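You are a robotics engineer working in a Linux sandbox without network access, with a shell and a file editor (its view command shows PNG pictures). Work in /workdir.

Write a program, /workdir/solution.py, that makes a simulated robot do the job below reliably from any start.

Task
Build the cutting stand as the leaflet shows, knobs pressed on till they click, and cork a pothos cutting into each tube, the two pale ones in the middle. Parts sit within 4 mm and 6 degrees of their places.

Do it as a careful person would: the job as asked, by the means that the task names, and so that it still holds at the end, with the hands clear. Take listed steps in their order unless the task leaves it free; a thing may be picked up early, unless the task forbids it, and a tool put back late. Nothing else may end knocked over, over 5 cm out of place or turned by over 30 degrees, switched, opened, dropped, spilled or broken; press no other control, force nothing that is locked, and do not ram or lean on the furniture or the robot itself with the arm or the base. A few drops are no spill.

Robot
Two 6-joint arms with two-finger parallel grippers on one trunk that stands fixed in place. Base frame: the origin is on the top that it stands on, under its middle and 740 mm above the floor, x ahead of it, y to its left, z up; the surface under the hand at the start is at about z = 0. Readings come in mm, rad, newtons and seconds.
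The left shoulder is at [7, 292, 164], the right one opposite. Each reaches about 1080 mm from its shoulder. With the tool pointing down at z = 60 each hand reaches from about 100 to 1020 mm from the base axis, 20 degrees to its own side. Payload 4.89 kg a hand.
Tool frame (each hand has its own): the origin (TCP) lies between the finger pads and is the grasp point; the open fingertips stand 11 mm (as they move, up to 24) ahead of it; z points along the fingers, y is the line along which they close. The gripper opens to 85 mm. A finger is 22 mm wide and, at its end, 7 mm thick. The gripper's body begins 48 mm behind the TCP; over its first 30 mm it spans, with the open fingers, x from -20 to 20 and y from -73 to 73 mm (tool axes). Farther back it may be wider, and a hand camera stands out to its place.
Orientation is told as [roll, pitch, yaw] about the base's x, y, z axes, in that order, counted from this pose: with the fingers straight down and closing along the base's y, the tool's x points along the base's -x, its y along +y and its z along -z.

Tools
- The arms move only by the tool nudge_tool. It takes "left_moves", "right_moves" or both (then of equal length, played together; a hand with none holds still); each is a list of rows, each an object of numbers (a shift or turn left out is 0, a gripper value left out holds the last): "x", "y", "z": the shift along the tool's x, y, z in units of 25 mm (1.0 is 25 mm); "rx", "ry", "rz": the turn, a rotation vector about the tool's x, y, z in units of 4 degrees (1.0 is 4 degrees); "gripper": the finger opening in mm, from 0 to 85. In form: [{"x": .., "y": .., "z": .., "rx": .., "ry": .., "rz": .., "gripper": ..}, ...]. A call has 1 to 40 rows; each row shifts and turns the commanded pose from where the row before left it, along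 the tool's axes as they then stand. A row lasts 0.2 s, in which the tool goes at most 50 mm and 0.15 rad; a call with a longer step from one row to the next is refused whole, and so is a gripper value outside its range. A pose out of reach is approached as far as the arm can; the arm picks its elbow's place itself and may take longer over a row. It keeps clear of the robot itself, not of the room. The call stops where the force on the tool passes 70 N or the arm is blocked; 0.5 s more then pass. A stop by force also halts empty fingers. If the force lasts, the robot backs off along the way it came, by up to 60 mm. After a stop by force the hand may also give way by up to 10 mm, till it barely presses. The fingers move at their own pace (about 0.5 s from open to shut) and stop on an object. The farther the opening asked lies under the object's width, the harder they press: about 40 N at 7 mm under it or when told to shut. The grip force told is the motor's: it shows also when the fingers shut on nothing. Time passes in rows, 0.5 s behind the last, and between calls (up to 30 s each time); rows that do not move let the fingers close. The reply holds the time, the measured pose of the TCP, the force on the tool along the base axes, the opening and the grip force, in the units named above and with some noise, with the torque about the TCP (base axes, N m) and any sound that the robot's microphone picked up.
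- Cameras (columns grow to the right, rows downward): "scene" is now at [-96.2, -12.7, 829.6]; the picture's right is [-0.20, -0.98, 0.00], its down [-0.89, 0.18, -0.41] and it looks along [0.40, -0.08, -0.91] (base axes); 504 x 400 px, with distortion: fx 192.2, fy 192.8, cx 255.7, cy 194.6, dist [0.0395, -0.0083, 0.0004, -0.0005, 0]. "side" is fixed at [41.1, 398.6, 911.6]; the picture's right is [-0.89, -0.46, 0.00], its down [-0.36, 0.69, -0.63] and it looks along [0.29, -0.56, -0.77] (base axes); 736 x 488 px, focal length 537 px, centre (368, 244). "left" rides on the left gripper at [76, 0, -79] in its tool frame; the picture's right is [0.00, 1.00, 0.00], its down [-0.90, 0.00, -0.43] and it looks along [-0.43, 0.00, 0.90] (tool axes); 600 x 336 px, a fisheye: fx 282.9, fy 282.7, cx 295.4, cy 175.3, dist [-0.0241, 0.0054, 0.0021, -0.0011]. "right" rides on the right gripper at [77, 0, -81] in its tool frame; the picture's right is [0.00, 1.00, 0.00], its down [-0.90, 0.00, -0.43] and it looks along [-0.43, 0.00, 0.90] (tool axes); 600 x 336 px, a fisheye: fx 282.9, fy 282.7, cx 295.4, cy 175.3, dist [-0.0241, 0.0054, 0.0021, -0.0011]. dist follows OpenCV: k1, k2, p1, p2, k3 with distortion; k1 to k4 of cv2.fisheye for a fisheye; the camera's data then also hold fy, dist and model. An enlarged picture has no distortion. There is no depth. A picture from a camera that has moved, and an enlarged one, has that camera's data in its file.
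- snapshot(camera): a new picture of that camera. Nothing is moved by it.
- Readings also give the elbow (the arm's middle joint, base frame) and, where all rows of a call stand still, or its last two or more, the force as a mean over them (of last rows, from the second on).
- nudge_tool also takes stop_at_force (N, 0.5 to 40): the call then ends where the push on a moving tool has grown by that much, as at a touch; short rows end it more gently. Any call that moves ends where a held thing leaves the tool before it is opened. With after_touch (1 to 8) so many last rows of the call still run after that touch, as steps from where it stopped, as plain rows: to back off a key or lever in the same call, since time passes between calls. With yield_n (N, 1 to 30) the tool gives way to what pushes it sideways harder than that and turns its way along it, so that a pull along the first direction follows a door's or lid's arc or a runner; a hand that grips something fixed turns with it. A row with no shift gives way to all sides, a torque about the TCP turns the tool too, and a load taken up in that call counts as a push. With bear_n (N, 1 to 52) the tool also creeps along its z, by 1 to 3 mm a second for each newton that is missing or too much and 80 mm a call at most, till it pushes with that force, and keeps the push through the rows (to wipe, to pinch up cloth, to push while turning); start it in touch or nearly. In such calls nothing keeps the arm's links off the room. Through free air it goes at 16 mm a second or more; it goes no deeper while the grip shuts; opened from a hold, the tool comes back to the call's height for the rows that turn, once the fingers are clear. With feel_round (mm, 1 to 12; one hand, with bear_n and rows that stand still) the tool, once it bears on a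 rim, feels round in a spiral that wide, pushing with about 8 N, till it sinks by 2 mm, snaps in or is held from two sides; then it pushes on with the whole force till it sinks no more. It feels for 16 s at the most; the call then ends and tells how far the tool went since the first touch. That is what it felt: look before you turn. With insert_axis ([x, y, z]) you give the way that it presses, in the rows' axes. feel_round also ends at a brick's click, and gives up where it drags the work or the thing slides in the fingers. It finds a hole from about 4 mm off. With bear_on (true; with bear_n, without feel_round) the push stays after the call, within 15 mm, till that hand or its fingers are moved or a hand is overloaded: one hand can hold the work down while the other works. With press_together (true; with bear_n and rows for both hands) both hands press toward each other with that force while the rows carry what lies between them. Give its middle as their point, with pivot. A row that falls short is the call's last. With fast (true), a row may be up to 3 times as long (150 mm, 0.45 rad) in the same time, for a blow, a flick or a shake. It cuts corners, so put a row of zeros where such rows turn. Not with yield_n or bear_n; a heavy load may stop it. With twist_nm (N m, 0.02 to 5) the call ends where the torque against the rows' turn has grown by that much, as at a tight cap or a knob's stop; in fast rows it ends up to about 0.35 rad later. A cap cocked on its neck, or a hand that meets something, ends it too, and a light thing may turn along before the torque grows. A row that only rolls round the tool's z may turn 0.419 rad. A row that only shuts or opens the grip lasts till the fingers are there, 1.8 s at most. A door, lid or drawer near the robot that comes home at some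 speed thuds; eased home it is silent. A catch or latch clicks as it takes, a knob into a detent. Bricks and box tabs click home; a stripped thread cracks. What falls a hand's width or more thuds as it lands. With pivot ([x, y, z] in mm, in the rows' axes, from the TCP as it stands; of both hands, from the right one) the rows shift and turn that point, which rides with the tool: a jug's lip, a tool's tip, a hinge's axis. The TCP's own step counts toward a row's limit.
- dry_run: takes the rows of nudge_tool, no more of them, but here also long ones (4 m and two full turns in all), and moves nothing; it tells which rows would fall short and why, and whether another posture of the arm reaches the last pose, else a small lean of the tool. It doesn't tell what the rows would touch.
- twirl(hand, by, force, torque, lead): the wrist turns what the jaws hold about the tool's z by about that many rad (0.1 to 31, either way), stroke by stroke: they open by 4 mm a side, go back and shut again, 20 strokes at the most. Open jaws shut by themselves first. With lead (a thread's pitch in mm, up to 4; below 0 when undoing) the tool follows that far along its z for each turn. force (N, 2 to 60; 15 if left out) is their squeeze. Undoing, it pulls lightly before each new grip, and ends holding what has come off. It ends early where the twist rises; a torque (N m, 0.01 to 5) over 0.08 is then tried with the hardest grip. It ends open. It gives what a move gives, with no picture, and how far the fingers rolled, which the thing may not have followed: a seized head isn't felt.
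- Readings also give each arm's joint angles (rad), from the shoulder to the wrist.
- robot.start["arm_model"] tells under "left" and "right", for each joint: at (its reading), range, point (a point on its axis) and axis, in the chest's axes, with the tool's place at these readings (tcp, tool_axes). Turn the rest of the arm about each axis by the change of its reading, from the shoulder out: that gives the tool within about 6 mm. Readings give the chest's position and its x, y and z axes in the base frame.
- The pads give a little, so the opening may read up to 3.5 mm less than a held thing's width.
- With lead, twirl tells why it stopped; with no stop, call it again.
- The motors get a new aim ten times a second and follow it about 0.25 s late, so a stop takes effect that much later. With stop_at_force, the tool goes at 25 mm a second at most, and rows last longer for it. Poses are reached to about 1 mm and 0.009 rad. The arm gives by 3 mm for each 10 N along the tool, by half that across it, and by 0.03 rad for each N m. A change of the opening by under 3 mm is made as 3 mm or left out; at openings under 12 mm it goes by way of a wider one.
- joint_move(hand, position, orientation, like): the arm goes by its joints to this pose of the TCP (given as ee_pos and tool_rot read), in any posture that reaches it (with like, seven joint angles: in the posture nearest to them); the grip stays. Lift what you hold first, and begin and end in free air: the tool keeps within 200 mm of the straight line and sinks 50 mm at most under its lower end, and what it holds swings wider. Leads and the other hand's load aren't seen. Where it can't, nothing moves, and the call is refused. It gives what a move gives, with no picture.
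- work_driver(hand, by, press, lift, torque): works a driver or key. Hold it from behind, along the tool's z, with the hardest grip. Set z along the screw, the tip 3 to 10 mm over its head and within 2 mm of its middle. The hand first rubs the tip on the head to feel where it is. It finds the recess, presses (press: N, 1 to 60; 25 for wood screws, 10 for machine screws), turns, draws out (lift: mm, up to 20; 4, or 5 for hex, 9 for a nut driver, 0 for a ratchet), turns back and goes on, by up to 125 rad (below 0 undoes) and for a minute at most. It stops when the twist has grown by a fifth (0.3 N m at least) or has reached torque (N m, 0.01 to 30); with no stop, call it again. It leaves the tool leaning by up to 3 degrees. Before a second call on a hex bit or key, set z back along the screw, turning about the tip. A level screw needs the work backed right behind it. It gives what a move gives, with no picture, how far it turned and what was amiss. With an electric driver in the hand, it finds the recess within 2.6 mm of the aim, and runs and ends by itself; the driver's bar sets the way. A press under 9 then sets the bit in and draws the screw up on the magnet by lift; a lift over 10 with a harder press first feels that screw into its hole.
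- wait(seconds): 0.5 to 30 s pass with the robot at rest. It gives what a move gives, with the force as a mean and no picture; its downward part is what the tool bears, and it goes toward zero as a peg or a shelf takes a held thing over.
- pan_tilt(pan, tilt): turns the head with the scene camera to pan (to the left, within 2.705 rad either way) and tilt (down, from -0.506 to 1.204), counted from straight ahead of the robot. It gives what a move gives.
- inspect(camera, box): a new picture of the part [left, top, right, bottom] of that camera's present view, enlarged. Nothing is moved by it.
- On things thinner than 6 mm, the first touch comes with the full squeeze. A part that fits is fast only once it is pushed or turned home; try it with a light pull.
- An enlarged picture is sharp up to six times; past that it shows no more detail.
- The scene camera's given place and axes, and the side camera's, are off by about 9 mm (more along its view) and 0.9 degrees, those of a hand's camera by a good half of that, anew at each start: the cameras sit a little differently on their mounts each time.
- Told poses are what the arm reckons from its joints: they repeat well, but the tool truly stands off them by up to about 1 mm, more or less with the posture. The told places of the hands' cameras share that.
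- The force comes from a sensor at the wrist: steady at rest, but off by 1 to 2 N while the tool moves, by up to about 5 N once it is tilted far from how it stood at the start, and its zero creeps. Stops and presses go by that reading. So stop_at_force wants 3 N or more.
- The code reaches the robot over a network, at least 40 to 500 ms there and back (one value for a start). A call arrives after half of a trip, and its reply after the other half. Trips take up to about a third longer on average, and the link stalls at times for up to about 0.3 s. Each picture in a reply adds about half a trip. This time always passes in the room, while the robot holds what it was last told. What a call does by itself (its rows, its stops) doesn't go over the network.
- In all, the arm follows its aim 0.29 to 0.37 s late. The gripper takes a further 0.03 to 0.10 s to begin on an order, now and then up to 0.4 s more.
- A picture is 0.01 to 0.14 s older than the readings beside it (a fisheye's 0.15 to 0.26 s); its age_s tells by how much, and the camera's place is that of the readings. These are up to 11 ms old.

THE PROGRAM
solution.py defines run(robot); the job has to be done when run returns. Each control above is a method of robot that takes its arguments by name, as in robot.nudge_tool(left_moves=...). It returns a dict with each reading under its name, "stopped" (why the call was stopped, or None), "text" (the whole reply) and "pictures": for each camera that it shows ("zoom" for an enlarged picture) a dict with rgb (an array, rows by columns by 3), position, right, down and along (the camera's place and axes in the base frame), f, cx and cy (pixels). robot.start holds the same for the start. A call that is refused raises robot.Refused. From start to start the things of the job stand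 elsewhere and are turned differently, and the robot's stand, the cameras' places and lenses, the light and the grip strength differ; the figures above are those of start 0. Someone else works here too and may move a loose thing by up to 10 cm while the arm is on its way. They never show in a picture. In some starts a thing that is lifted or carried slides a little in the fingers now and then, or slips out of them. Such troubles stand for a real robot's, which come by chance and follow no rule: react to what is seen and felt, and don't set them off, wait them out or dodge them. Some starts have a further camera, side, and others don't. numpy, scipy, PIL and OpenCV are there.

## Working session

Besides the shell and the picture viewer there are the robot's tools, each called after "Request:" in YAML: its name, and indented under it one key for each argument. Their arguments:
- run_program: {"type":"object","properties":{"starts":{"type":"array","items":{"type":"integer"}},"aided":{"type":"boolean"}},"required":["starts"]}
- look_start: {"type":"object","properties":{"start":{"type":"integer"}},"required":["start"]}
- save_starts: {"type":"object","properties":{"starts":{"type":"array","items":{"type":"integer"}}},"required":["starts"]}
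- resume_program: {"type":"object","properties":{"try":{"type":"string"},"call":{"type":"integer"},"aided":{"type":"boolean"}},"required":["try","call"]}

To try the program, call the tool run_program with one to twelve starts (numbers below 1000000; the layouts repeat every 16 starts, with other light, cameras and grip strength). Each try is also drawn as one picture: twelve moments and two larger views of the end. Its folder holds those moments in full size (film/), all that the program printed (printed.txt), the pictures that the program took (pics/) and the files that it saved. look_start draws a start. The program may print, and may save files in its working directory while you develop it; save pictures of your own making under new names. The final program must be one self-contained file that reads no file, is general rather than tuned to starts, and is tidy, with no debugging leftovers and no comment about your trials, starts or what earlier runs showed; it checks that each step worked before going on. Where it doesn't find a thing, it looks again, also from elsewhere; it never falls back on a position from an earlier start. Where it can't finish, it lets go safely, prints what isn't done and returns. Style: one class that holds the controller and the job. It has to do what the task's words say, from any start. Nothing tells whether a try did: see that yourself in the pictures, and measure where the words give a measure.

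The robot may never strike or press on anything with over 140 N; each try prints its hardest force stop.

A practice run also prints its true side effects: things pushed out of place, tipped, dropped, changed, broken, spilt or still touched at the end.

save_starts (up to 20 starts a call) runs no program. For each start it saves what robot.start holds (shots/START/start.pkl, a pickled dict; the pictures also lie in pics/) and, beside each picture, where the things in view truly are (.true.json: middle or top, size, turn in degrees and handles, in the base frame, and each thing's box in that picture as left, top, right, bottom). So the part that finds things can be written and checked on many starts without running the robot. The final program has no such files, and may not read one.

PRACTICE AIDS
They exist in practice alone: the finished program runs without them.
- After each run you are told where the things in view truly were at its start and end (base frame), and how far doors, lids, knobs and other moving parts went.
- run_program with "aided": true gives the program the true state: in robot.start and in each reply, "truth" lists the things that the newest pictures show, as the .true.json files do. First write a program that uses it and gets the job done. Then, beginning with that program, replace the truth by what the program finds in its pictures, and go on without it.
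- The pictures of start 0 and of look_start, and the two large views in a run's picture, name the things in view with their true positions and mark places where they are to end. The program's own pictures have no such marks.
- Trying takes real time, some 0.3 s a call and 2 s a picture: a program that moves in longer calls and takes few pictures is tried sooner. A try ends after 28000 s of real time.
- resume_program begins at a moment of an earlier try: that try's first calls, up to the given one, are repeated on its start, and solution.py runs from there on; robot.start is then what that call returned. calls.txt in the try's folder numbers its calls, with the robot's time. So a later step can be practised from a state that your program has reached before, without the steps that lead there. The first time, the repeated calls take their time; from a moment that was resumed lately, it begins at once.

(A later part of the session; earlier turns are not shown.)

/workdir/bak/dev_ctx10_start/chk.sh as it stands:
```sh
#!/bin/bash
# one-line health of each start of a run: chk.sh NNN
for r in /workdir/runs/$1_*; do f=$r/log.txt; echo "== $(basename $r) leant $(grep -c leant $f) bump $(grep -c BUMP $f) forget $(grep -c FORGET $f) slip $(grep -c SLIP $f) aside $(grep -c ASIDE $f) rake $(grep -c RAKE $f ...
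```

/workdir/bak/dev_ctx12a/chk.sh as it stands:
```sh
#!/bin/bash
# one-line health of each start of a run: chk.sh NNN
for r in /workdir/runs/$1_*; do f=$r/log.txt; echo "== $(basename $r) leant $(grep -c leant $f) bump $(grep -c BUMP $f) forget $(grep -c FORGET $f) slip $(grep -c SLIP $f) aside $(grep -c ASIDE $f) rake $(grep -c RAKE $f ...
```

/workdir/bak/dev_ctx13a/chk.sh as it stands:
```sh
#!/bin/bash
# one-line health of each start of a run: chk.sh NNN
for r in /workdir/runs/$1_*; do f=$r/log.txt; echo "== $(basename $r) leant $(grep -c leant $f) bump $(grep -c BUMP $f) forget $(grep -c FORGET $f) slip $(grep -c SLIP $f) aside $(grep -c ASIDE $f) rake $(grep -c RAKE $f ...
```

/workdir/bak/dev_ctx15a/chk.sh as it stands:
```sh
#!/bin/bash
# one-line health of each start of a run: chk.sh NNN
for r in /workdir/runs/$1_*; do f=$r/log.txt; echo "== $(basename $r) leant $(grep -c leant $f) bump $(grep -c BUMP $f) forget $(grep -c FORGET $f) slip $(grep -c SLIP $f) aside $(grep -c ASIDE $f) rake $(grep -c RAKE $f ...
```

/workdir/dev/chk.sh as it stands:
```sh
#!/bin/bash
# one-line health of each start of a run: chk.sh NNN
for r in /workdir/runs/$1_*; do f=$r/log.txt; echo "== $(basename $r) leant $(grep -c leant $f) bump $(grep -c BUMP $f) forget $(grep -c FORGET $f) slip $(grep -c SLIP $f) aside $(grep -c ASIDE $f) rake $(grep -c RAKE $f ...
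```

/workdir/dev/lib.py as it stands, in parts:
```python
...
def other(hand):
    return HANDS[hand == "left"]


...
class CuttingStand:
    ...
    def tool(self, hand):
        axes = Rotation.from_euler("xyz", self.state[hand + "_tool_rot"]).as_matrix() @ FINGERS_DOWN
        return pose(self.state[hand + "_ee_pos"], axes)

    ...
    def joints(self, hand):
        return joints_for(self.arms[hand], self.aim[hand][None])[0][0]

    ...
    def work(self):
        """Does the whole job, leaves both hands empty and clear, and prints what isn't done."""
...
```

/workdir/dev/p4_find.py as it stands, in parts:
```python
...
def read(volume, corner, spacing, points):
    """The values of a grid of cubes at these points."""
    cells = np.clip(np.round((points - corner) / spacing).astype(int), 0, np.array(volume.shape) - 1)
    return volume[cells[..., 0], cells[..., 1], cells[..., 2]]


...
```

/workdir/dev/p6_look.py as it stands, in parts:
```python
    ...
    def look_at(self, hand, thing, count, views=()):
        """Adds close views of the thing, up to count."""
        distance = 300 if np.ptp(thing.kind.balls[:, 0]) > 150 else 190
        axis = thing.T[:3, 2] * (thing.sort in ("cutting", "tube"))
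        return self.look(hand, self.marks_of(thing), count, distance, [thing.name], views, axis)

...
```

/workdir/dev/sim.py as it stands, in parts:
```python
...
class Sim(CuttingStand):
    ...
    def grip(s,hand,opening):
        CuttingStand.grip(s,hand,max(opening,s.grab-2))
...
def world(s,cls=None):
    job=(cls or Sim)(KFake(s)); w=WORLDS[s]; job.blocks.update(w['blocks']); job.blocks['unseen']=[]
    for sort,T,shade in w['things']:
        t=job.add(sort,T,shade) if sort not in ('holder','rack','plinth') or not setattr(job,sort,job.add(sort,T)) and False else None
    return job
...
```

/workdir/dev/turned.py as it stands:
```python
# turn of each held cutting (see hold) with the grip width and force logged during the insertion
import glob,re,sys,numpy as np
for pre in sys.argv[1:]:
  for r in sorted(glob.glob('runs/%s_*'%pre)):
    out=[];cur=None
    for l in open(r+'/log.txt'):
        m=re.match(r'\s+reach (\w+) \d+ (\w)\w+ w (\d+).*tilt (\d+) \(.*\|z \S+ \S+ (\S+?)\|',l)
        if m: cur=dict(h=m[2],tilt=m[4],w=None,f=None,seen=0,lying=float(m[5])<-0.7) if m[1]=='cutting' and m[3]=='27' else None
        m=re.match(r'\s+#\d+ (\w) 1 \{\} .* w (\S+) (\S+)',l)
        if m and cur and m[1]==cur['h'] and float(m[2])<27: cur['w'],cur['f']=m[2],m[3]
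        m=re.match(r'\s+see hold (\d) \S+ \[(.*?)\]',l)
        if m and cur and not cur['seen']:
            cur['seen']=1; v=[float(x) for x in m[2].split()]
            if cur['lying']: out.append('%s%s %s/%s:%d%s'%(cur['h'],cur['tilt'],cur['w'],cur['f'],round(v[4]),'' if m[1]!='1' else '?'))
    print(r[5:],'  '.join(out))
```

```bash
cd /workdir && for f in runs/0{46,47,49,57,63,67}_*/log.txt; do echo "$(dirname $f | cut -c6-) $(grep -c 'see hold 1' $f) $(grep -c 'see hold 2' $f) $(grep -c 'see hold 3' $f)"; done | column -c 200; sed -n 1,80p dev/off.py; df -h /workdir | tail -1
```

```text
# offline preamble: loads the built program
import sys; sys.path.insert(0,'/workdir/dev')
exec(compile(open('/workdir/solution.py').read(),'/workdir/solution.py','exec'))
from mont import mont
from data import *
LOG=sys.stdout
def show(view,gamma=0.7): return (255*(np.clip(view.rgb[...,::-1],0,255)/255.)**gamma*(0.6+0.4*view.seen[...,None])).astype('u1').copy()
def dots(im,uv,col,sc=1):
    for u in np.round((uv+0.5)*sc-0.5).astype(int):
        if 0<=u[0]<im.shape[1] and 0<=u[1]<im.shape[0]: im[u[1],u[0]]=col
def replies(run):
    out=[]; f=open(sorted(glob.glob(f'/workdir/runs/{run}*/replies.pkl'))[0],'rb')
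    try:
        while 1: out.append(pickle.load(f))
    except EOFError: return out
def ck(run,tag): return restore(sorted(glob.glob(f'/workdir/runs/{run}*/ck_{tag}.pkl'))[0],lambda n:SimpleNamespace(n=n))
def reshoot(job,R,n,without=()):
    i=[k for k,e in enumerate(R) if e[0]==n][0]; _,name,k,rep=R[i]
    j=max(q for q in range(i) if R[q][1]=='nudge_tool'); job.state=R[j][3]; job.aim={h:job.tool(h) for h in HANDS}
    job.robot=SimpleNamespace(inspect=lambda **kw:rep,n=n); return job.shoot(k['camera'],without)
def shots(R,a,b): return [n for n,name,k,r in R if name=='inspect' and a<=n<=b]
def tr(R,n,word): return [(t['centre'],t['yaw'],t['tilt']) for e in R if e[0]==n for t in e[3].get('truth',[]) if word in t['name']]
def draw(im,v,shape,T,col=(0,255,0)):
    dots(im,project(v,outline(shape,T,v,3)[0])[0],col); return im
def pic(R,n,size=450):
    r=[e for e in R if e[0]==n][0][3]; im=r['pictures']['zoom']['rgb'][...,::-1].copy()
    im=(255*(im/255.)**0.7).astype('u1'); cv2.putText(im,str(n),(10,30),0,1,(0,0,255),2); return cv2.resize(im,(size,size),interpolation=cv2.INTER_AREA)
def grid(ims,cols=4,out='/workdir/v/a.png'):
    ims=list(ims)
    while len(ims)%cols: ims.append(ims[0]*0)
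    cv2.imwrite(out,np.vstack([np.hstack(ims[i:i+cols]) for i in range(0,len(ims),cols)]))
class End(Exception): pass
class Replay:
    """feeds recorded replies after call n; raises End after call `until`"""
    class Refused(Exception): pass
    def __init__(s,R,n,until=1e9): s.R={e[0]:e for e in R}; s.n=n; s.until=until
    def __getattr__(s,name):
        def call(**k):
            if s.n+1>s.until or s.n+1 not in s.R: raise End(name,k)
            s.n+=1; e=s.R[s.n]
            if e[1]!=name or set(e[2])!=set(k): raise End('differs',s.n,name,e[1])
            return e[3]
        return call
def replay(run,tag,until=1e9):
    R=replies(run); job=ck(run,tag); job.robot=Replay(R,job.robot.n,until); return job,R
/dev/vda        252G  8.9G   73G  11% /bash: column: command not found
```

```bash
cd /workdir && for f in runs/0{46,47,49,57,63,67}_*/log.txt; do echo -n "$(dirname $f | cut -c6-) $(grep -c 'see hold 1' $f) $(grep -c 'see hold 2' $f) $(grep -c 'see hold 3' $f) | "; done; echo
cat > /tmp/t.py <<'EOF'
NOMAIN=1
exec(open('/workdir/dev/sim.py').read())
import io
class Sim2(Sim):
    def pinch(s,hand,width,force): s.grip(hand,width-2)
    def see_hold(s,hand,thing,own):
        rest=s.rest[hand]; s.rest[hand],thing.T=s.joints(hand),s.tool(hand)@thing.held
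        z=thing.T[2,3]
        n=[0]
        def shoot(side,*a,**k):
            n[0]+=1; return SimpleNamespace(told=s.tool(side)@s.mount[side])
        s.shoot=shoot
        views=s.look_at(other(hand),thing,3,[shoot(hand)])
        s.rest[hand],thing.T=rest,None
        print('   see',hand,round(z),len(views),np.round(s.tool(hand)[:3,2],1),flush=True)
        return 0 if z>330 and len(views)>1 else None
for l in map(int,sys.argv[1:]):
    LOG=open(f'/tmp/sim{l}.txt','w'); job=world(l,Sim2); job.work(); print(l,'done',flush=True)
EOF
(timeout 550 python /tmp/t.py 7 3 > /tmp/a.txt 2>&1 &  timeout 550 python /tmp/t.py 5 10 > /tmp/b.txt 2>&1; wait); cat /tmp/a.txt /tmp/b.txt
```

```text
046_start51 0 1 8 | 046_start53 0 0 4 | 046_start55 0 0 5 | 046_start57 0 0 4 | 047_start41 0 0 6 | 047_start42 0 0 4 | 047_start43 1 0 3 | 047_start48 0 0 4 | 049_start65 0 2 4 | 049_start66 1 0 5 | 049_start68 0 1 5 | 049_start70 0 1 16 | 049_start76 0 0 6 | 049_start79 0 0 5 | 057_start67 2 0 4 | 057_start69 1 1 8 | 057_start70 0 0 5 | 057_start77 0 0 4 | 057_start78 2 1 3 | 057_start79 0 2 5 | 063_start72 0 0 6 | 063_start73 0 2 5 | 063_start74 0 0 5 | 063_start82 0 0 4 | 063_start83 0 0 5 | 063_start92 0 0 6 | 067_start128 0 0 4 | 067_start129 0 0 11 | 067_start132 0 0 6 | 067_start133 0 0 6 | 067_start134 0 0 7 | 067_start135 1 0 14 | 
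   see left 257 3 [ 0.1 -0.9 -0.4]
   see left 340 3 [ 0.1 -0.9 -0.4]
   see right 257 3 [ 0.8  0.5 -0.4]
   see right 340 3 [-0.1  0.9 -0.4]
   see right 257 3 [ 0.9  0.3 -0.4]
   see right 340 3 [-0.1  0.9 -0.4]
   see right 257 3 [ 1.   0.1 -0.2]
   see right 340 3 [ 0.2  1.  -0.2]
7 done
   see left 257 3 [-0.9 -0.2 -0.5]
   see left 340 3 [-0.1 -0.9 -0.5]
   see right 257 3 [ 0.8  0.4 -0.4]
   see right 340 3 [ 0.1  0.9 -0.4]
   see right 257 3 [-0.6  0.7 -0.4]
   see right 340 3 [ 0.1  0.9 -0.4]
   see left 257 1 [ 0.1  0.9 -0.5]
   see left 340 3 [-0.1 -0.9 -0.5]
3 done
   see right 257 3 [ 0.8  0.2 -0.6]
   see right 340 3 [ 0.   0.8 -0.6]
   see right 257 3 [ 0.8  0.4 -0.4]
   see right 340 3 [ 0.   0.9 -0.4]
   see right 257 3 [ 0.9  0.2 -0.5]
   see right 340 3 [ 0.   0.9 -0.5]
   see right 257 3 [-0.5  0.9 -0.2]
   see right 340 3 [ 0.3  0.9 -0.2]
5 done
   see right 257 3 [ 0.9  0.1 -0.5]
   see right 340 3 [-0.1  0.9 -0.5]
   see right 257 3 [ 0.9  0.1 -0.4]
   see right 340 3 [-0.1  0.9 -0.4]
   see right 257 3 [-0.6  0.8 -0.2]
   see right 340 3 [-0.3  0.9 -0.2]
   see right 257 3 [-0.8  0.4 -0.5]
   see right 340 3 [-0.1  0.9 -0.5]
10 done
```

Request:
run_program:
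  starts: [135,136,137,138,139,143]

```text
start 135: the program ran to its end; ended at 1365 s after 561 calls; force stops 0; side effects: none; picture: runs/069_start135/film.png
truly, at the start (base frame, mm): stand plinth middle [335.0, 19.0, 14.0], turned -87.0 degrees; wooden upright middle [467.0, 133.0, 9.0], turned 87.0 degrees; wooden upright middle [467.0, -56.0, 9.0], turned -96.0 degrees; tube rail middle [168.0, 72.0, 8.0], turned 102.0 degrees; glass tube middle [304.0, 277.0, 79.0], turned 93.0 degrees; glass tube middle [360.0, 280.0, 79.0], turned 93.0 degrees; glass tube middle [416.0, 283.0, 79.0], turned 93.0 degrees; glass tube middle [472.0, 286.0, 79.0], turned 93.0 degrees; dark pothos cutting middle [123.0, 87.0, 19.0], turned -114.0 degrees; pale pothos cutting middle [201.0, -110.0, 28.0], turned -103.0 degrees; pale pothos cutting middle [404.0, -233.0, 101.0], turned -156.0 degrees; dark pothos cutting middle [448.0, -341.0, 14.0], turned 128.0 degrees; brass knob middle [186.0, 358.0, 12.0], turned 96.0 degrees; brass knob middle [240.0, 355.0, 12.0], turned -135.0 degrees; board stack leaflet middle [628.0, 610.0, 133.0], turned -90.0 degrees; cutting stand leaflet middle [624.0, 34.0, 133.0], turned -91.0 degrees
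truly, at the end (base frame, mm): stand plinth middle [335.0, 19.0, 14.0], turned -87.0 degrees; wooden upright middle [344.0, -135.0, 76.0], turned -87.0 degrees; wooden upright middle [326.0, 174.0, 76.0], turned 93.0 degrees; tube rail middle [334.0, 20.0, 121.0], turned 93.0 degrees; glass tube middle [340.0, -80.0, 83.0], turned 48.0 degrees; glass tube middle [336.0, -13.0, 83.0], turned 78.0 degrees; glass tube middle [332.0, 53.0, 83.0], turned 78.0 degrees; glass tube middle [328.0, 118.0, 83.0], turned 64.0 degrees; dark pothos cutting middle [328.0, 118.0, 159.0], turned 133.0 degrees; pale pothos cutting middle [328.0, 49.0, 154.0], turned -135.0 degrees; pale pothos cutting middle [341.0, -16.0, 154.0], turned -24.0 degrees; dark pothos cutting middle [340.0, -80.0, 159.0], turned -153.0 degrees; brass knob middle [326.0, 174.0, 140.0], turned 67.0 degrees; brass knob middle [344.0, -135.0, 140.0], turned 169.0 degrees

start 136: the program ran to its end; ended at 1981 s after 648 calls; force stops 0; side effects: none; picture: runs/069_start136/film.png
truly, at the start (base frame, mm): stand plinth middle [379.0, -82.0, 14.0], turned -90.0 degrees; wooden upright middle [481.0, 23.0, 9.0], turned 99.0 degrees; wooden upright middle [473.0, -133.0, 9.0], turned -37.0 degrees; tube rail middle [216.0, -67.0, 8.0], turned -89.0 degrees; glass tube middle [228.0, 232.0, 79.0], turned 76.0 degrees; glass tube middle [282.0, 218.0, 79.0], turned 76.0 degrees; glass tube middle [336.0, 204.0, 79.0], turned 76.0 degrees; glass tube middle [391.0, 190.0, 79.0], turned 76.0 degrees; dark pothos cutting middle [214.0, -256.0, 14.0], turned -105.0 degrees; pale pothos cutting middle [183.0, -204.0, 16.0], turned -71.0 degrees; pale pothos cutting middle [527.0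, -217.0, 19.0], turned -8.0 degrees; dark pothos cutting middle [218.0, -166.0, 23.0], turned -100.0 degrees; brass knob middle [277.0, 5.0, 12.0], turned -34.0 degrees; brass knob middle [152.0, 294.0, 12.0], turned 142.0 degrees; cutting stand leaflet middle [629.0, -32.0, 133.0], turned -89.0 degrees; cutting holder middle [340.0, -317.0, 51.0], turned -90.0 degrees
truly, at the end (base frame, mm): stand plinth middle [379.0, -82.0, 14.0], turned -90.0 degrees; wooden upright middle [380.0, -236.0, 76.0], turned -90.0 degrees; wooden upright middle [379.0, 73.0, 76.0], turned 91.0 degrees; tube rail middle [380.0, -82.0, 121.0], turned -90.0 degrees; glass tube middle [380.0, 18.0, 83.0], turned 60.0 degrees; glass tube middle [379.0, -49.0, 83.0], turned 45.0 degrees; glass tube middle [380.0, -114.0, 83.0], turned 45.0 degrees; glass tube middle [379.0, -181.0, 83.0], turned 45.0 degrees; dark pothos cutting middle [379.0, -181.0, 159.0], turned 3.0 degrees; pale pothos cutting middle [377.0, -110.0, 154.0], turned 119.0 degrees; pale pothos cutting middle [374.0, -50.0, 154.0], turned -168.0 degrees; dark pothos cutting middle [380.0, 18.0, 159.0], turned 155.0 degrees; brass knob middle [380.0, -236.0, 140.0], turned -77.0 degrees; brass knob middle [379.0, 73.0, 140.0], turned 130.0 degrees

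start 137: the program ran to its end; ended at 1134 s after 461 calls; force stops 0; side effects: none; picture: runs/069_start137/film.png
truly, at the start (base frame, mm): stand plinth middle [327.0, -16.0, 14.0], turned -93.0 degrees; wooden upright middle [441.0, 92.0, 9.0], turned 87.0 degrees; wooden upright middle [430.0, -99.0, 9.0], turned -90.0 degrees; tube rail middle [180.0, -23.0, 8.0], turned -81.0 degrees; glass tube middle [244.0, 247.0, 79.0], turned 83.0 degrees; glass tube middle [300.0, 239.0, 79.0], turned 83.0 degrees; glass tube middle [355.0, 232.0, 79.0], turned 83.0 degrees; glass tube middle [411.0, 225.0, 79.0], turned 83.0 degrees; dark pothos cutting middle [296.0, -382.0, 14.0], turned -85.0 degrees; pale pothos cutting middle [275.0, -257.0, 101.0], turned 179.0 degrees; pale pothos cutting middle [395.0, -347.0, 12.0], turned -103.0 degrees; dark pothos cutting middle [387.0, -408.0, 14.0], turned 61.0 degrees; brass knob middle [95.0, -108.0, 12.0], turned -138.0 degrees; brass knob middle [97.0, 224.0, 12.0], turned -49.0 degrees; cutting stand leaflet middle [583.0, 6.0, 133.0], turned -91.0 degrees; cutting holder middle [316.0, -257.0, 51.0], turned -90.0 degrees
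truly, at the end (base frame, mm): stand plinth middle [327.0, -16.0, 14.0], turned -93.0 degrees; wooden upright middle [319.0, -171.0, 76.0], turned -93.0 degrees; wooden upright middle [336.0, 139.0, 76.0], turned 87.0 degrees; tube rail middle [327.0, -16.0, 121.0], turned -93.0 degrees; glass tube middle [333.0, 83.0, 83.0], turned 57.0 degrees; glass tube middle [330.0, 17.0, 83.0], turned 56.0 degrees; glass tube middle [325.0, -48.0, 83.0], turned 42.0 degrees; glass tube middle [321.0, -115.0, 83.0], turned 42.0 degrees; dark pothos cutting middle [321.0, -116.0, 159.0], turned 66.0 degrees; pale pothos cutting middle [320.0, -46.0, 154.0], turned 150.0 degrees; pale pothos cutting middle [332.0, 22.0, 154.0], turned 59.0 degrees; dark pothos cutting middle [333.0, 83.0, 159.0], turned -177.0 degrees; brass knob middle [319.0, -171.0, 141.0], turned -171.0 degrees; brass knob middle [336.0, 139.0, 140.0], turned -21.0 degrees

start 138: the program ran to its end; ended at 1430 s after 542 calls; force stops 0; side effects: none; picture: runs/069_start138/film.png
truly, at the start (base frame, mm): stand plinth middle [354.0, -77.0, 14.0], turned -99.0 degrees; wooden upright middle [469.0, 33.0, 9.0], turned 90.0 degrees; wooden upright middle [469.0, -153.0, 9.0], turned -90.0 degrees; tube rail middle [229.0, -70.0, 8.0], turned -89.0 degrees; glass tube middle [232.0, 187.0, 79.0], turned 98.0 degrees; glass tube middle [287.0, 194.0, 79.0], turned 98.0 degrees; glass tube middle [343.0, 202.0, 79.0], turned 98.0 degrees; glass tube middle [398.0, 209.0, 79.0], turned 98.0 degrees; dark pothos cutting middle [167.0, -154.0, 19.0], turned -46.0 degrees; pale pothos cutting middle [145.0, -140.0, 20.0], turned 38.0 degrees; pale pothos cutting middle [453.0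, -483.0, 12.0], turned 167.0 degrees; dark pothos cutting middle [601.0, -250.0, 16.0], turned 140.0 degrees; brass knob middle [84.0, 203.0, 12.0], turned -26.0 degrees; brass knob middle [113.0, -50.0, 12.0], turned 47.0 degrees; cutting stand leaflet middle [620.0, -32.0, 133.0], turned -94.0 degrees; board stack leaflet middle [628.0, 510.0, 133.0], turned -90.0 degrees
truly, at the end (base frame, mm): stand plinth middle [354.0, -77.0, 14.0], turned -99.0 degrees; wooden upright middle [379.0, 76.0, 76.0], turned 82.0 degrees; wooden upright middle [329.0, -230.0, 76.0], turned -98.0 degrees; tube rail middle [354.0, -77.0, 121.0], turned -99.0 degrees; glass tube middle [338.0, -175.0, 83.0], turned 52.0 degrees; glass tube middle [349.0, -109.0, 83.0], turned 66.0 degrees; glass tube middle [358.0, -44.0, 83.0], turned 81.0 degrees; glass tube middle [369.0, 20.0, 83.0], turned 81.0 degrees; dark pothos cutting middle [370.0, 20.0, 159.0], turned 150.0 degrees; pale pothos cutting middle [360.0, -49.0, 154.0], turned -71.0 degrees; pale pothos cutting middle [352.0, -104.0, 154.0], turned 47.0 degrees; dark pothos cutting middle [338.0, -175.0, 159.0], turned -78.0 degrees; brass knob middle [329.0, -230.0, 140.0], turned -52.0 degrees; brass knob middle [379.0, 76.0, 140.0], turned 38.0 degrees

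start 139: the program ran to its end; ended at 1387 s after 570 calls; force stops 0; side effects: none; picture: runs/069_start139/film.png
truly, at the start (base frame, mm): stand plinth middle [372.0, 94.0, 14.0], turned -90.0 degrees; wooden upright middle [489.0, 212.0, 9.0], turned 89.0 degrees; wooden upright middle [486.0, -27.0, 9.0], turned -95.0 degrees; tube rail middle [238.0, 76.0, 8.0], turned -90.0 degrees; glass tube middle [325.0, 354.0, 79.0], turned 93.0 degrees; glass tube middle [381.0, 357.0, 79.0], turned 93.0 degrees; glass tube middle [437.0, 359.0, 79.0], turned 93.0 degrees; glass tube middle [493.0, 362.0, 79.0], turned 93.0 degrees; dark pothos cutting middle [242.0, -53.0, 45.0], turned -64.0 degrees; pale pothos cutting middle [229.0, -35.0, 27.0], turned -126.0 degrees; pale pothos cutting middle [592.0, -177.0, 19.0], turned -86.0 degrees; dark pothos cutting middle [250.0, 112.0, 29.0], turned -42.0 degrees; brass knob middle [131.0, 280.0, 12.0], turned 90.0 degrees; brass knob middle [123.0, 160.0, 12.0], turned 93.0 degrees; spacer batten middle [439.0, 580.0, 10.0], turned -180.0 degrees; spacer batten middle [496.0, 580.0, 10.0], turned -180.0 degrees
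truly, at the end (base frame, mm): stand plinth middle [372.0, 94.0, 14.0], turned -90.0 degrees; wooden upright middle [372.0, -61.0, 76.0], turned -90.0 degrees; wooden upright middle [372.0, 249.0, 76.0], turned 90.0 degrees; tube rail middle [371.0, 94.0, 121.0], turned -90.0 degrees; glass tube middle [371.0, -5.0, 83.0], turned 47.0 degrees; glass tube middle [371.0, 61.0, 83.0], turned 45.0 degrees; glass tube middle [372.0, 126.0, 83.0], turned 60.0 degrees; glass tube middle [371.0, 192.0, 83.0], turned 60.0 degrees; dark pothos cutting middle [371.0, 192.0, 159.0], turned -45.0 degrees; pale pothos cutting middle [372.0, 132.0, 154.0], turned 86.0 degrees; pale pothos cutting middle [375.0, 57.0, 154.0], turned -53.0 degrees; dark pothos cutting middle [371.0, -5.0, 159.0], turned -71.0 degrees; brass knob middle [372.0, 249.0, 140.0], turned 105.0 degrees; brass knob middle [372.0, -61.0, 140.0], turned 93.0 degrees

start 143: the program ran to its end; ended at 1416 s after 577 calls; force stops 0; side effects: none; picture: runs/069_start143/film.png
truly, at the start (base frame, mm): stand plinth middle [352.0, -82.0, 14.0], turned -89.0 degrees; wooden upright middle [475.0, 66.0, 9.0], turned 94.0 degrees; wooden upright middle [443.0, -175.0, 9.0], turned -90.0 degrees; tube rail middle [229.0, -70.0, 8.0], turned -89.0 degrees; glass tube middle [271.0, 194.0, 79.0], turned 92.0 degrees; glass tube middle [326.0, 196.0, 79.0], turned 92.0 degrees; glass tube middle [382.0, 198.0, 79.0], turned 92.0 degrees; glass tube middle [438.0, 200.0, 79.0], turned 92.0 degrees; dark pothos cutting middle [267.0, -374.0, 14.0], turned -80.0 degrees; pale pothos cutting middle [81.0, -196.0, 19.0], turned -53.0 degrees; pale pothos cutting middle [486.0, -278.0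, 19.0], turned 163.0 degrees; dark pothos cutting middle [183.0, -191.0, 14.0], turned 33.0 degrees; brass knob middle [202.0, 209.0, 12.0], turned -133.0 degrees; brass knob middle [86.0, -4.0, 12.0], turned 174.0 degrees; cutting holder middle [354.0, -320.0, 51.0], turned -90.0 degrees; cutting stand leaflet middle [628.0, -60.0, 133.0], turned -90.0 degrees
truly, at the end (base frame, mm): stand plinth middle [352.0, -82.0, 14.0], turned -89.0 degrees; wooden upright middle [351.0, 73.0, 76.0], turned 90.0 degrees; wooden upright middle [354.0, -237.0, 76.0], turned -90.0 degrees; tube rail middle [352.0, -82.0, 121.0], turned -90.0 degrees; glass tube middle [352.0, -181.0, 83.0], turned 60.0 degrees; glass tube middle [352.0, -114.0, 83.0], turned 55.0 degrees; glass tube middle [351.0, -49.0, 83.0], turned 66.0 degrees; glass tube middle [351.0, 18.0, 83.0], turned 60.0 degrees; dark pothos cutting middle [352.0, -181.0, 159.0], turned 56.0 degrees; pale pothos cutting middle [346.0, -49.0, 154.0], turned 176.0 degrees; pale pothos cutting middle [352.0, -109.0, 154.0], turned 87.0 degrees; dark pothos cutting middle [351.0, 17.0, 159.0], turned -19.0 degrees; brass knob middle [354.0, -237.0, 140.0], turned -163.0 degrees; brass knob middle [351.0, 73.0, 140.0], turned -161.0 degrees
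```

```bash
cd /workdir; dev/chk.sh 069; python dev/turned.py 069 | tail -50; grep -c SHOW runs/069*/log.txt
```

```text
== 069_start135 leant 0 bump 0 forget 0 slip 0 aside 5 rake 0 shove 0 graspfail 0 noway 1 search 0 reach 19 thud 0 real 2004 cpu 243 peakMB 341
16.1 0.2 0.2 -0.1 1.4 1.5 -0.2 0.0 -0.2 -1.0 5.1 5.8 -1.5 3.1 
== 069_start136 leant 0 bump 0 forget 0 slip 0 aside 10 rake 5 shove 7 graspfail 0 noway 0 search 0 reach 24 thud 0 real 2692 cpu 380 peakMB 340
15.6 0.4 1.0 0.2 1.5 1.8 -0.2 -0.1 -0.3 0.4 5.2 4.3 7.7 8.6 
== 069_start137 leant 0 bump 0 forget 0 slip 0 aside 2 rake 0 shove 0 graspfail 0 noway 0 search 1 reach 15 thud 0 real 1669 cpu 225 peakMB 342
-0.2 0.9 0.0 1.1 1.3 -0.2 -0.5 -0.3 -0.3 2.6 2.8 -1.4 5.2 
== 069_start138 leant 0 bump 0 forget 1 slip 1 aside 3 rake 0 shove 0 graspfail 0 noway 1 search 1 reach 17 thud 1 real 2018 cpu 231 peakMB 342
15.9 0.7 15.6 -0.5 0.2 1.8 1.7 2.0 -0.6 -0.3 -0.4 -1.3 5.2 2.8 -1.6 
== 069_start139 leant 0 bump 0 forget 0 slip 0 aside 6 rake 0 shove 0 graspfail 0 noway 1 search 0 reach 20 thud 0 real 2082 cpu 284 peakMB 340
1.8 17.4 -0.2 0.0 1.3 0.4 -0.2 2.8 -0.8 -0.3 -1.7 -1.3 4.1 2.2 
== 069_start143 leant 0 bump 0 forget 0 slip 0 aside 8 rake 2 shove 3 graspfail 0 noway 1 search 0 reach 22 thud 0 real 2076 cpu 312 peakMB 341
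1.0 0.1 0.2 1.4 0.9 -0.7 0.8 0.5 -0.5 6.8 -2.0 7.1 -0.8 
069_start135 r68 23.9/3.0:0  r68 23.5/2.7:0  r78 23.9/0.9:-1
069_start136 r62 24.8/2.8:0  r78 23.7/2.1:0  l68 24.4/2.1:-1  r62 24.1/3.3:0
069_start137 r68 24.1/2.2:-1  l78 23.8/1.8:0  r62 24.1/3.6:0
069_start138 r62 24.4/2.1:1  r68 24.1/1.7:0  r78 24.1/1.5:4  r68 24.8/1.7:0
069_start139 l68 24.8/2.2:0  r62 24.8/2.7:7  r78 25.2/1.0:-1  r68 24.8/1.3:35  l62 24.4/1.6:0?
069_start143 r62 24.9/2.5:0  r68 24.9/1.9:0  r62 24.4/1.9:0  r62 24.9/1.6:0
runs/069_start135/log.txt:0
runs/069_start136/log.txt:0
runs/069_start137/log.txt:0
runs/069_start138/log.txt:0
runs/069_start139/log.txt:1
runs/069_start143/log.txt:0
```

```bash
cd /workdir && grep -n -B12 -A14 -E 'thud' runs/069_start138/log.txt | cut -c1-260; echo ......; grep -n -B10 -A3 SLIP runs/069_start138/log.txt | cut -c1-220; echo ......; grep -n -B3 -A12 SHOW runs/069_start139/log.txt | cut -c1-200
```

```text
352-CHECKPOINT s11 call 474 t 1239.6
353-STEP 12
354-  examine cutting 15 (599.3 -254.5 16.1|z 0.52 0.84 0.16|yaw -121.5) 0.88 [2.4 0.4]
355-ASIDE cutting 15 -0.29
356-  reach cutting 15 right w 27 49 tilt 120 (600.7 -260.4 31.8|z 0.14 0.65 -0.74|yaw -131.3) score -0.29 [ 0.  0. 60.]
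357-   #481 r 1 {} [583.1, -317.1, 85.9] F [-1.4, -1.8, 0.0] w 49.1 0.0 
358-  in place 1.0
359-   #484 r 10 {'stop_at_force': 5} [600.9, -260.6, 31.1] F [-1.4, -0.9, 1.3] w 49.1 0.1 
360-   #485 r 1 {} [600.8, -260.5, 31.0] F [-1.5, -0.7, 1.1] w 33.1 0.1 
361-   #486 r 1 {} [600.8, -260.5, 31.0] F [-0.9, -0.7, 0.9] w 30.0 0.1 
362-   #487 r 1 {} [600.8, -260.5, 31.0] F [-1.3, -0.8, 1.0] w 27.2 0.1 
363-   #488 r 1 {} [600.8, -260.6, 31.1] F [-1.4, -0.8, 1.1] w 24.4 1.3 
364:   #493 r 39 {} [621.4, -369.6, 236.2] F [-1.5, -2.3, 0.0] w 24.1 0.0 heard: thud / stopped in row 7 (right hand): the held thing left the tool; the commanded pose is now the measured one
365-  not brought stopped in row 7 (right hand): the held thing left the tool; the commanded pose is now the measured one [580.  33.]
366-  FORGET cutting 15 [ 621. -370.    0.]
367-  search cutting [ 625. -370.   18.]
368-  discover cutting [(0.96, '(623.8 -416.1 13.8|z -0.07 0.99 0.10|yaw 3.7)')]
369-  examine cutting 30 (623.6 -416.1 14.0|z -0.07 0.99 0.10|yaw -86.2) 0.94 [0.3 0.1]
370-  reach cutting 30 right w 27 49 tilt 68 (622.8 -404.4 27.5|z 0.02 -0.28 -0.96|yaw -86.1) score 3.43 [ 0.  0. 60.]
371-   #509 r 1 {} [616.0, -408.1, 98.5] F [-0.8, 0.0, -1.0] w 49.1 0.1 
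372-  in place 0.99
373-   #512 r 10 {'stop_at_force': 5} [622.9, -404.2, 27.9] F [-0.3, -0.3, -1.1] w 49.1 0.2 
374-   #513 r 1 {} [622.9, -404.1, 27.5] F [-0.3, -0.4, -1.5] w 33.1 0.1 
375-   #514 r 1 {} [622.9, -404.1, 27.5] F [-0.6, -0.1, -1.8] w 30.4 0.1 
376-   #515 r 1 {} [622.9, -404.1, 27.5] F [-0.4, -0.1, -1.7] w 27.2 0.1 
377-   #516 r 1 {} [622.9, -404.1, 27.6] F [-0.3, 0.0, -1.1] w 24.8 1.7 
378-  HOLD cutting 30 522 [0.3763, -0.0, -0.9265, 7.6612, -0.0, -1.0, 0.0, 0.0, -0.9265, 0.0, -0.3763, 16.4801]
......
231-  touch 0.4
232-CHECKPOINT s7 call 302 t 826.4
233-STEP 8
234-  follow rack 1 (316.3 199.7 0.0|z 0.00 0.00 1.00|yaw 7.7) 0.91 [0.1 0. ]
235-  reach tube 6 right w 25 47 tilt 0 (399.6 211.0 157.0|z 0.00 0.00 -1.00|yaw -97.3) score 4.0 [ 0.  0. 60.]
236-   #307 r 1 {} [248.1, 64.4, 145.5] F [-1.0, -2.3, -0.3] w 47.2 0.0 
237-  in place 0.94
238-   #310 r 10 {'stop_at_force': 10} [399.5, 210.7, 157.4] F [-1.3, -1.2, -0.8] w 47.2 0.0 
239-   #311 r 1 {} [399.5, 210.7, 157.5] F [0.0, -1.7, -0.3] w 24.1 19.1 
240-   #312 r 5 {} [399.4, 210.5, 213.0] F [-0.7, -1.3, -1.1] w 20.4 0.1 stopped in row 5 (right hand): the held thing left the tool; the commanded pose is now the measured one
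241:  SLIP tube 6
242-  follow rack 1 (315.8 198.4 0.0|z 0.00 0.00 1.00|yaw 7.7) 0.89 [1.4 0. ]
243-  reach tube 6 right w 25 47 tilt 0 (399.1 209.7 157.0|z 0.00 0.00 -1.00|yaw -97.3) score 4.0 [ 0.  0. 60.]
244-   #320 r 1 {} [466.7, 199.7, 146.9] F [-0.6, -0.8, -1.5] w 47.2 0.1 
......
400-  HOLD cutting 13 548 [0.4665, -0.0, -0.8845, 8.5604, -0.0, -1.0, -0.0, -0.0, -0.8845, 0.0, -0.4665, 19.0698]
401-  track rail 7 1 0.37 [-0.24 -0.   -0.33]
402-  see hold 1 0.75 [-0.   0.2  0.  -0.1 -0.   0.2] [(0.75, 0), (0.71, 14), (0.57, 14), (0.56, 28), (0.41, 28), (0.19, 44), (0.36, 44), (0.04, 60), (0.32, 60), (0.01, 78), (0.11, 78)]
403:  SHOW 55
404-  see hold 3 0.79 [ 0.7 -0.6 -1.3 -0.1  1.6  0.2] [(0.79, 2), (0.02, 14), (0.79, 9), (0.02, 28), (0.02, 28), (0.01, 44), (0.02, 44), (0.07, 60), (0.13, 60), (0.03, 79), (0.11, 78)]
405-  HOLD cutting 13 557 [0.4417, 0.0032, -0.8971, 9.2261, -0.0, -1.0, -0.0036, -0.6476, -0.8972, 0.0016, -0.4417, 17.8074]
406-  track rail 7 1 0.84 [-0.13 -0.01  0.02]
407-   #558 l 1 {'stop_at_force': 8} [368.1, -14.9, 266.6] F [0.5, 0.4, -0.7] w 24.4 1.7 
408-  bias [ 0.3  1.  -0.5]
409-   #559 l 1 {'stop_at_force': 8} [368.3, -16.1, 262.6] F [0.8, 0.8, -0.6] w 24.4 2.0 
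410-   #560 l 19 {'stop_at_force': 4} [368.2, -15.9, 173.3] F [0.0, 0.7, -0.7] w 26.0 5.3 stopped in row 19 (left hand): FORCE
411-  left to go 2.2 [0.4 0. ]
412-   #561 l 1 {} [368.2, -15.9, 173.4] F [0.0, 0.7, -0.7] w 49.7 0.1 
413-    heights [(0.53, 0), (0.58, 1), (0.0, 13)]
414-    corked 0.53 0.96 1.0
415-  seated cutting 13 1 0.8 [-1.1  0.9  0.4  0.   0.   0. ]
```

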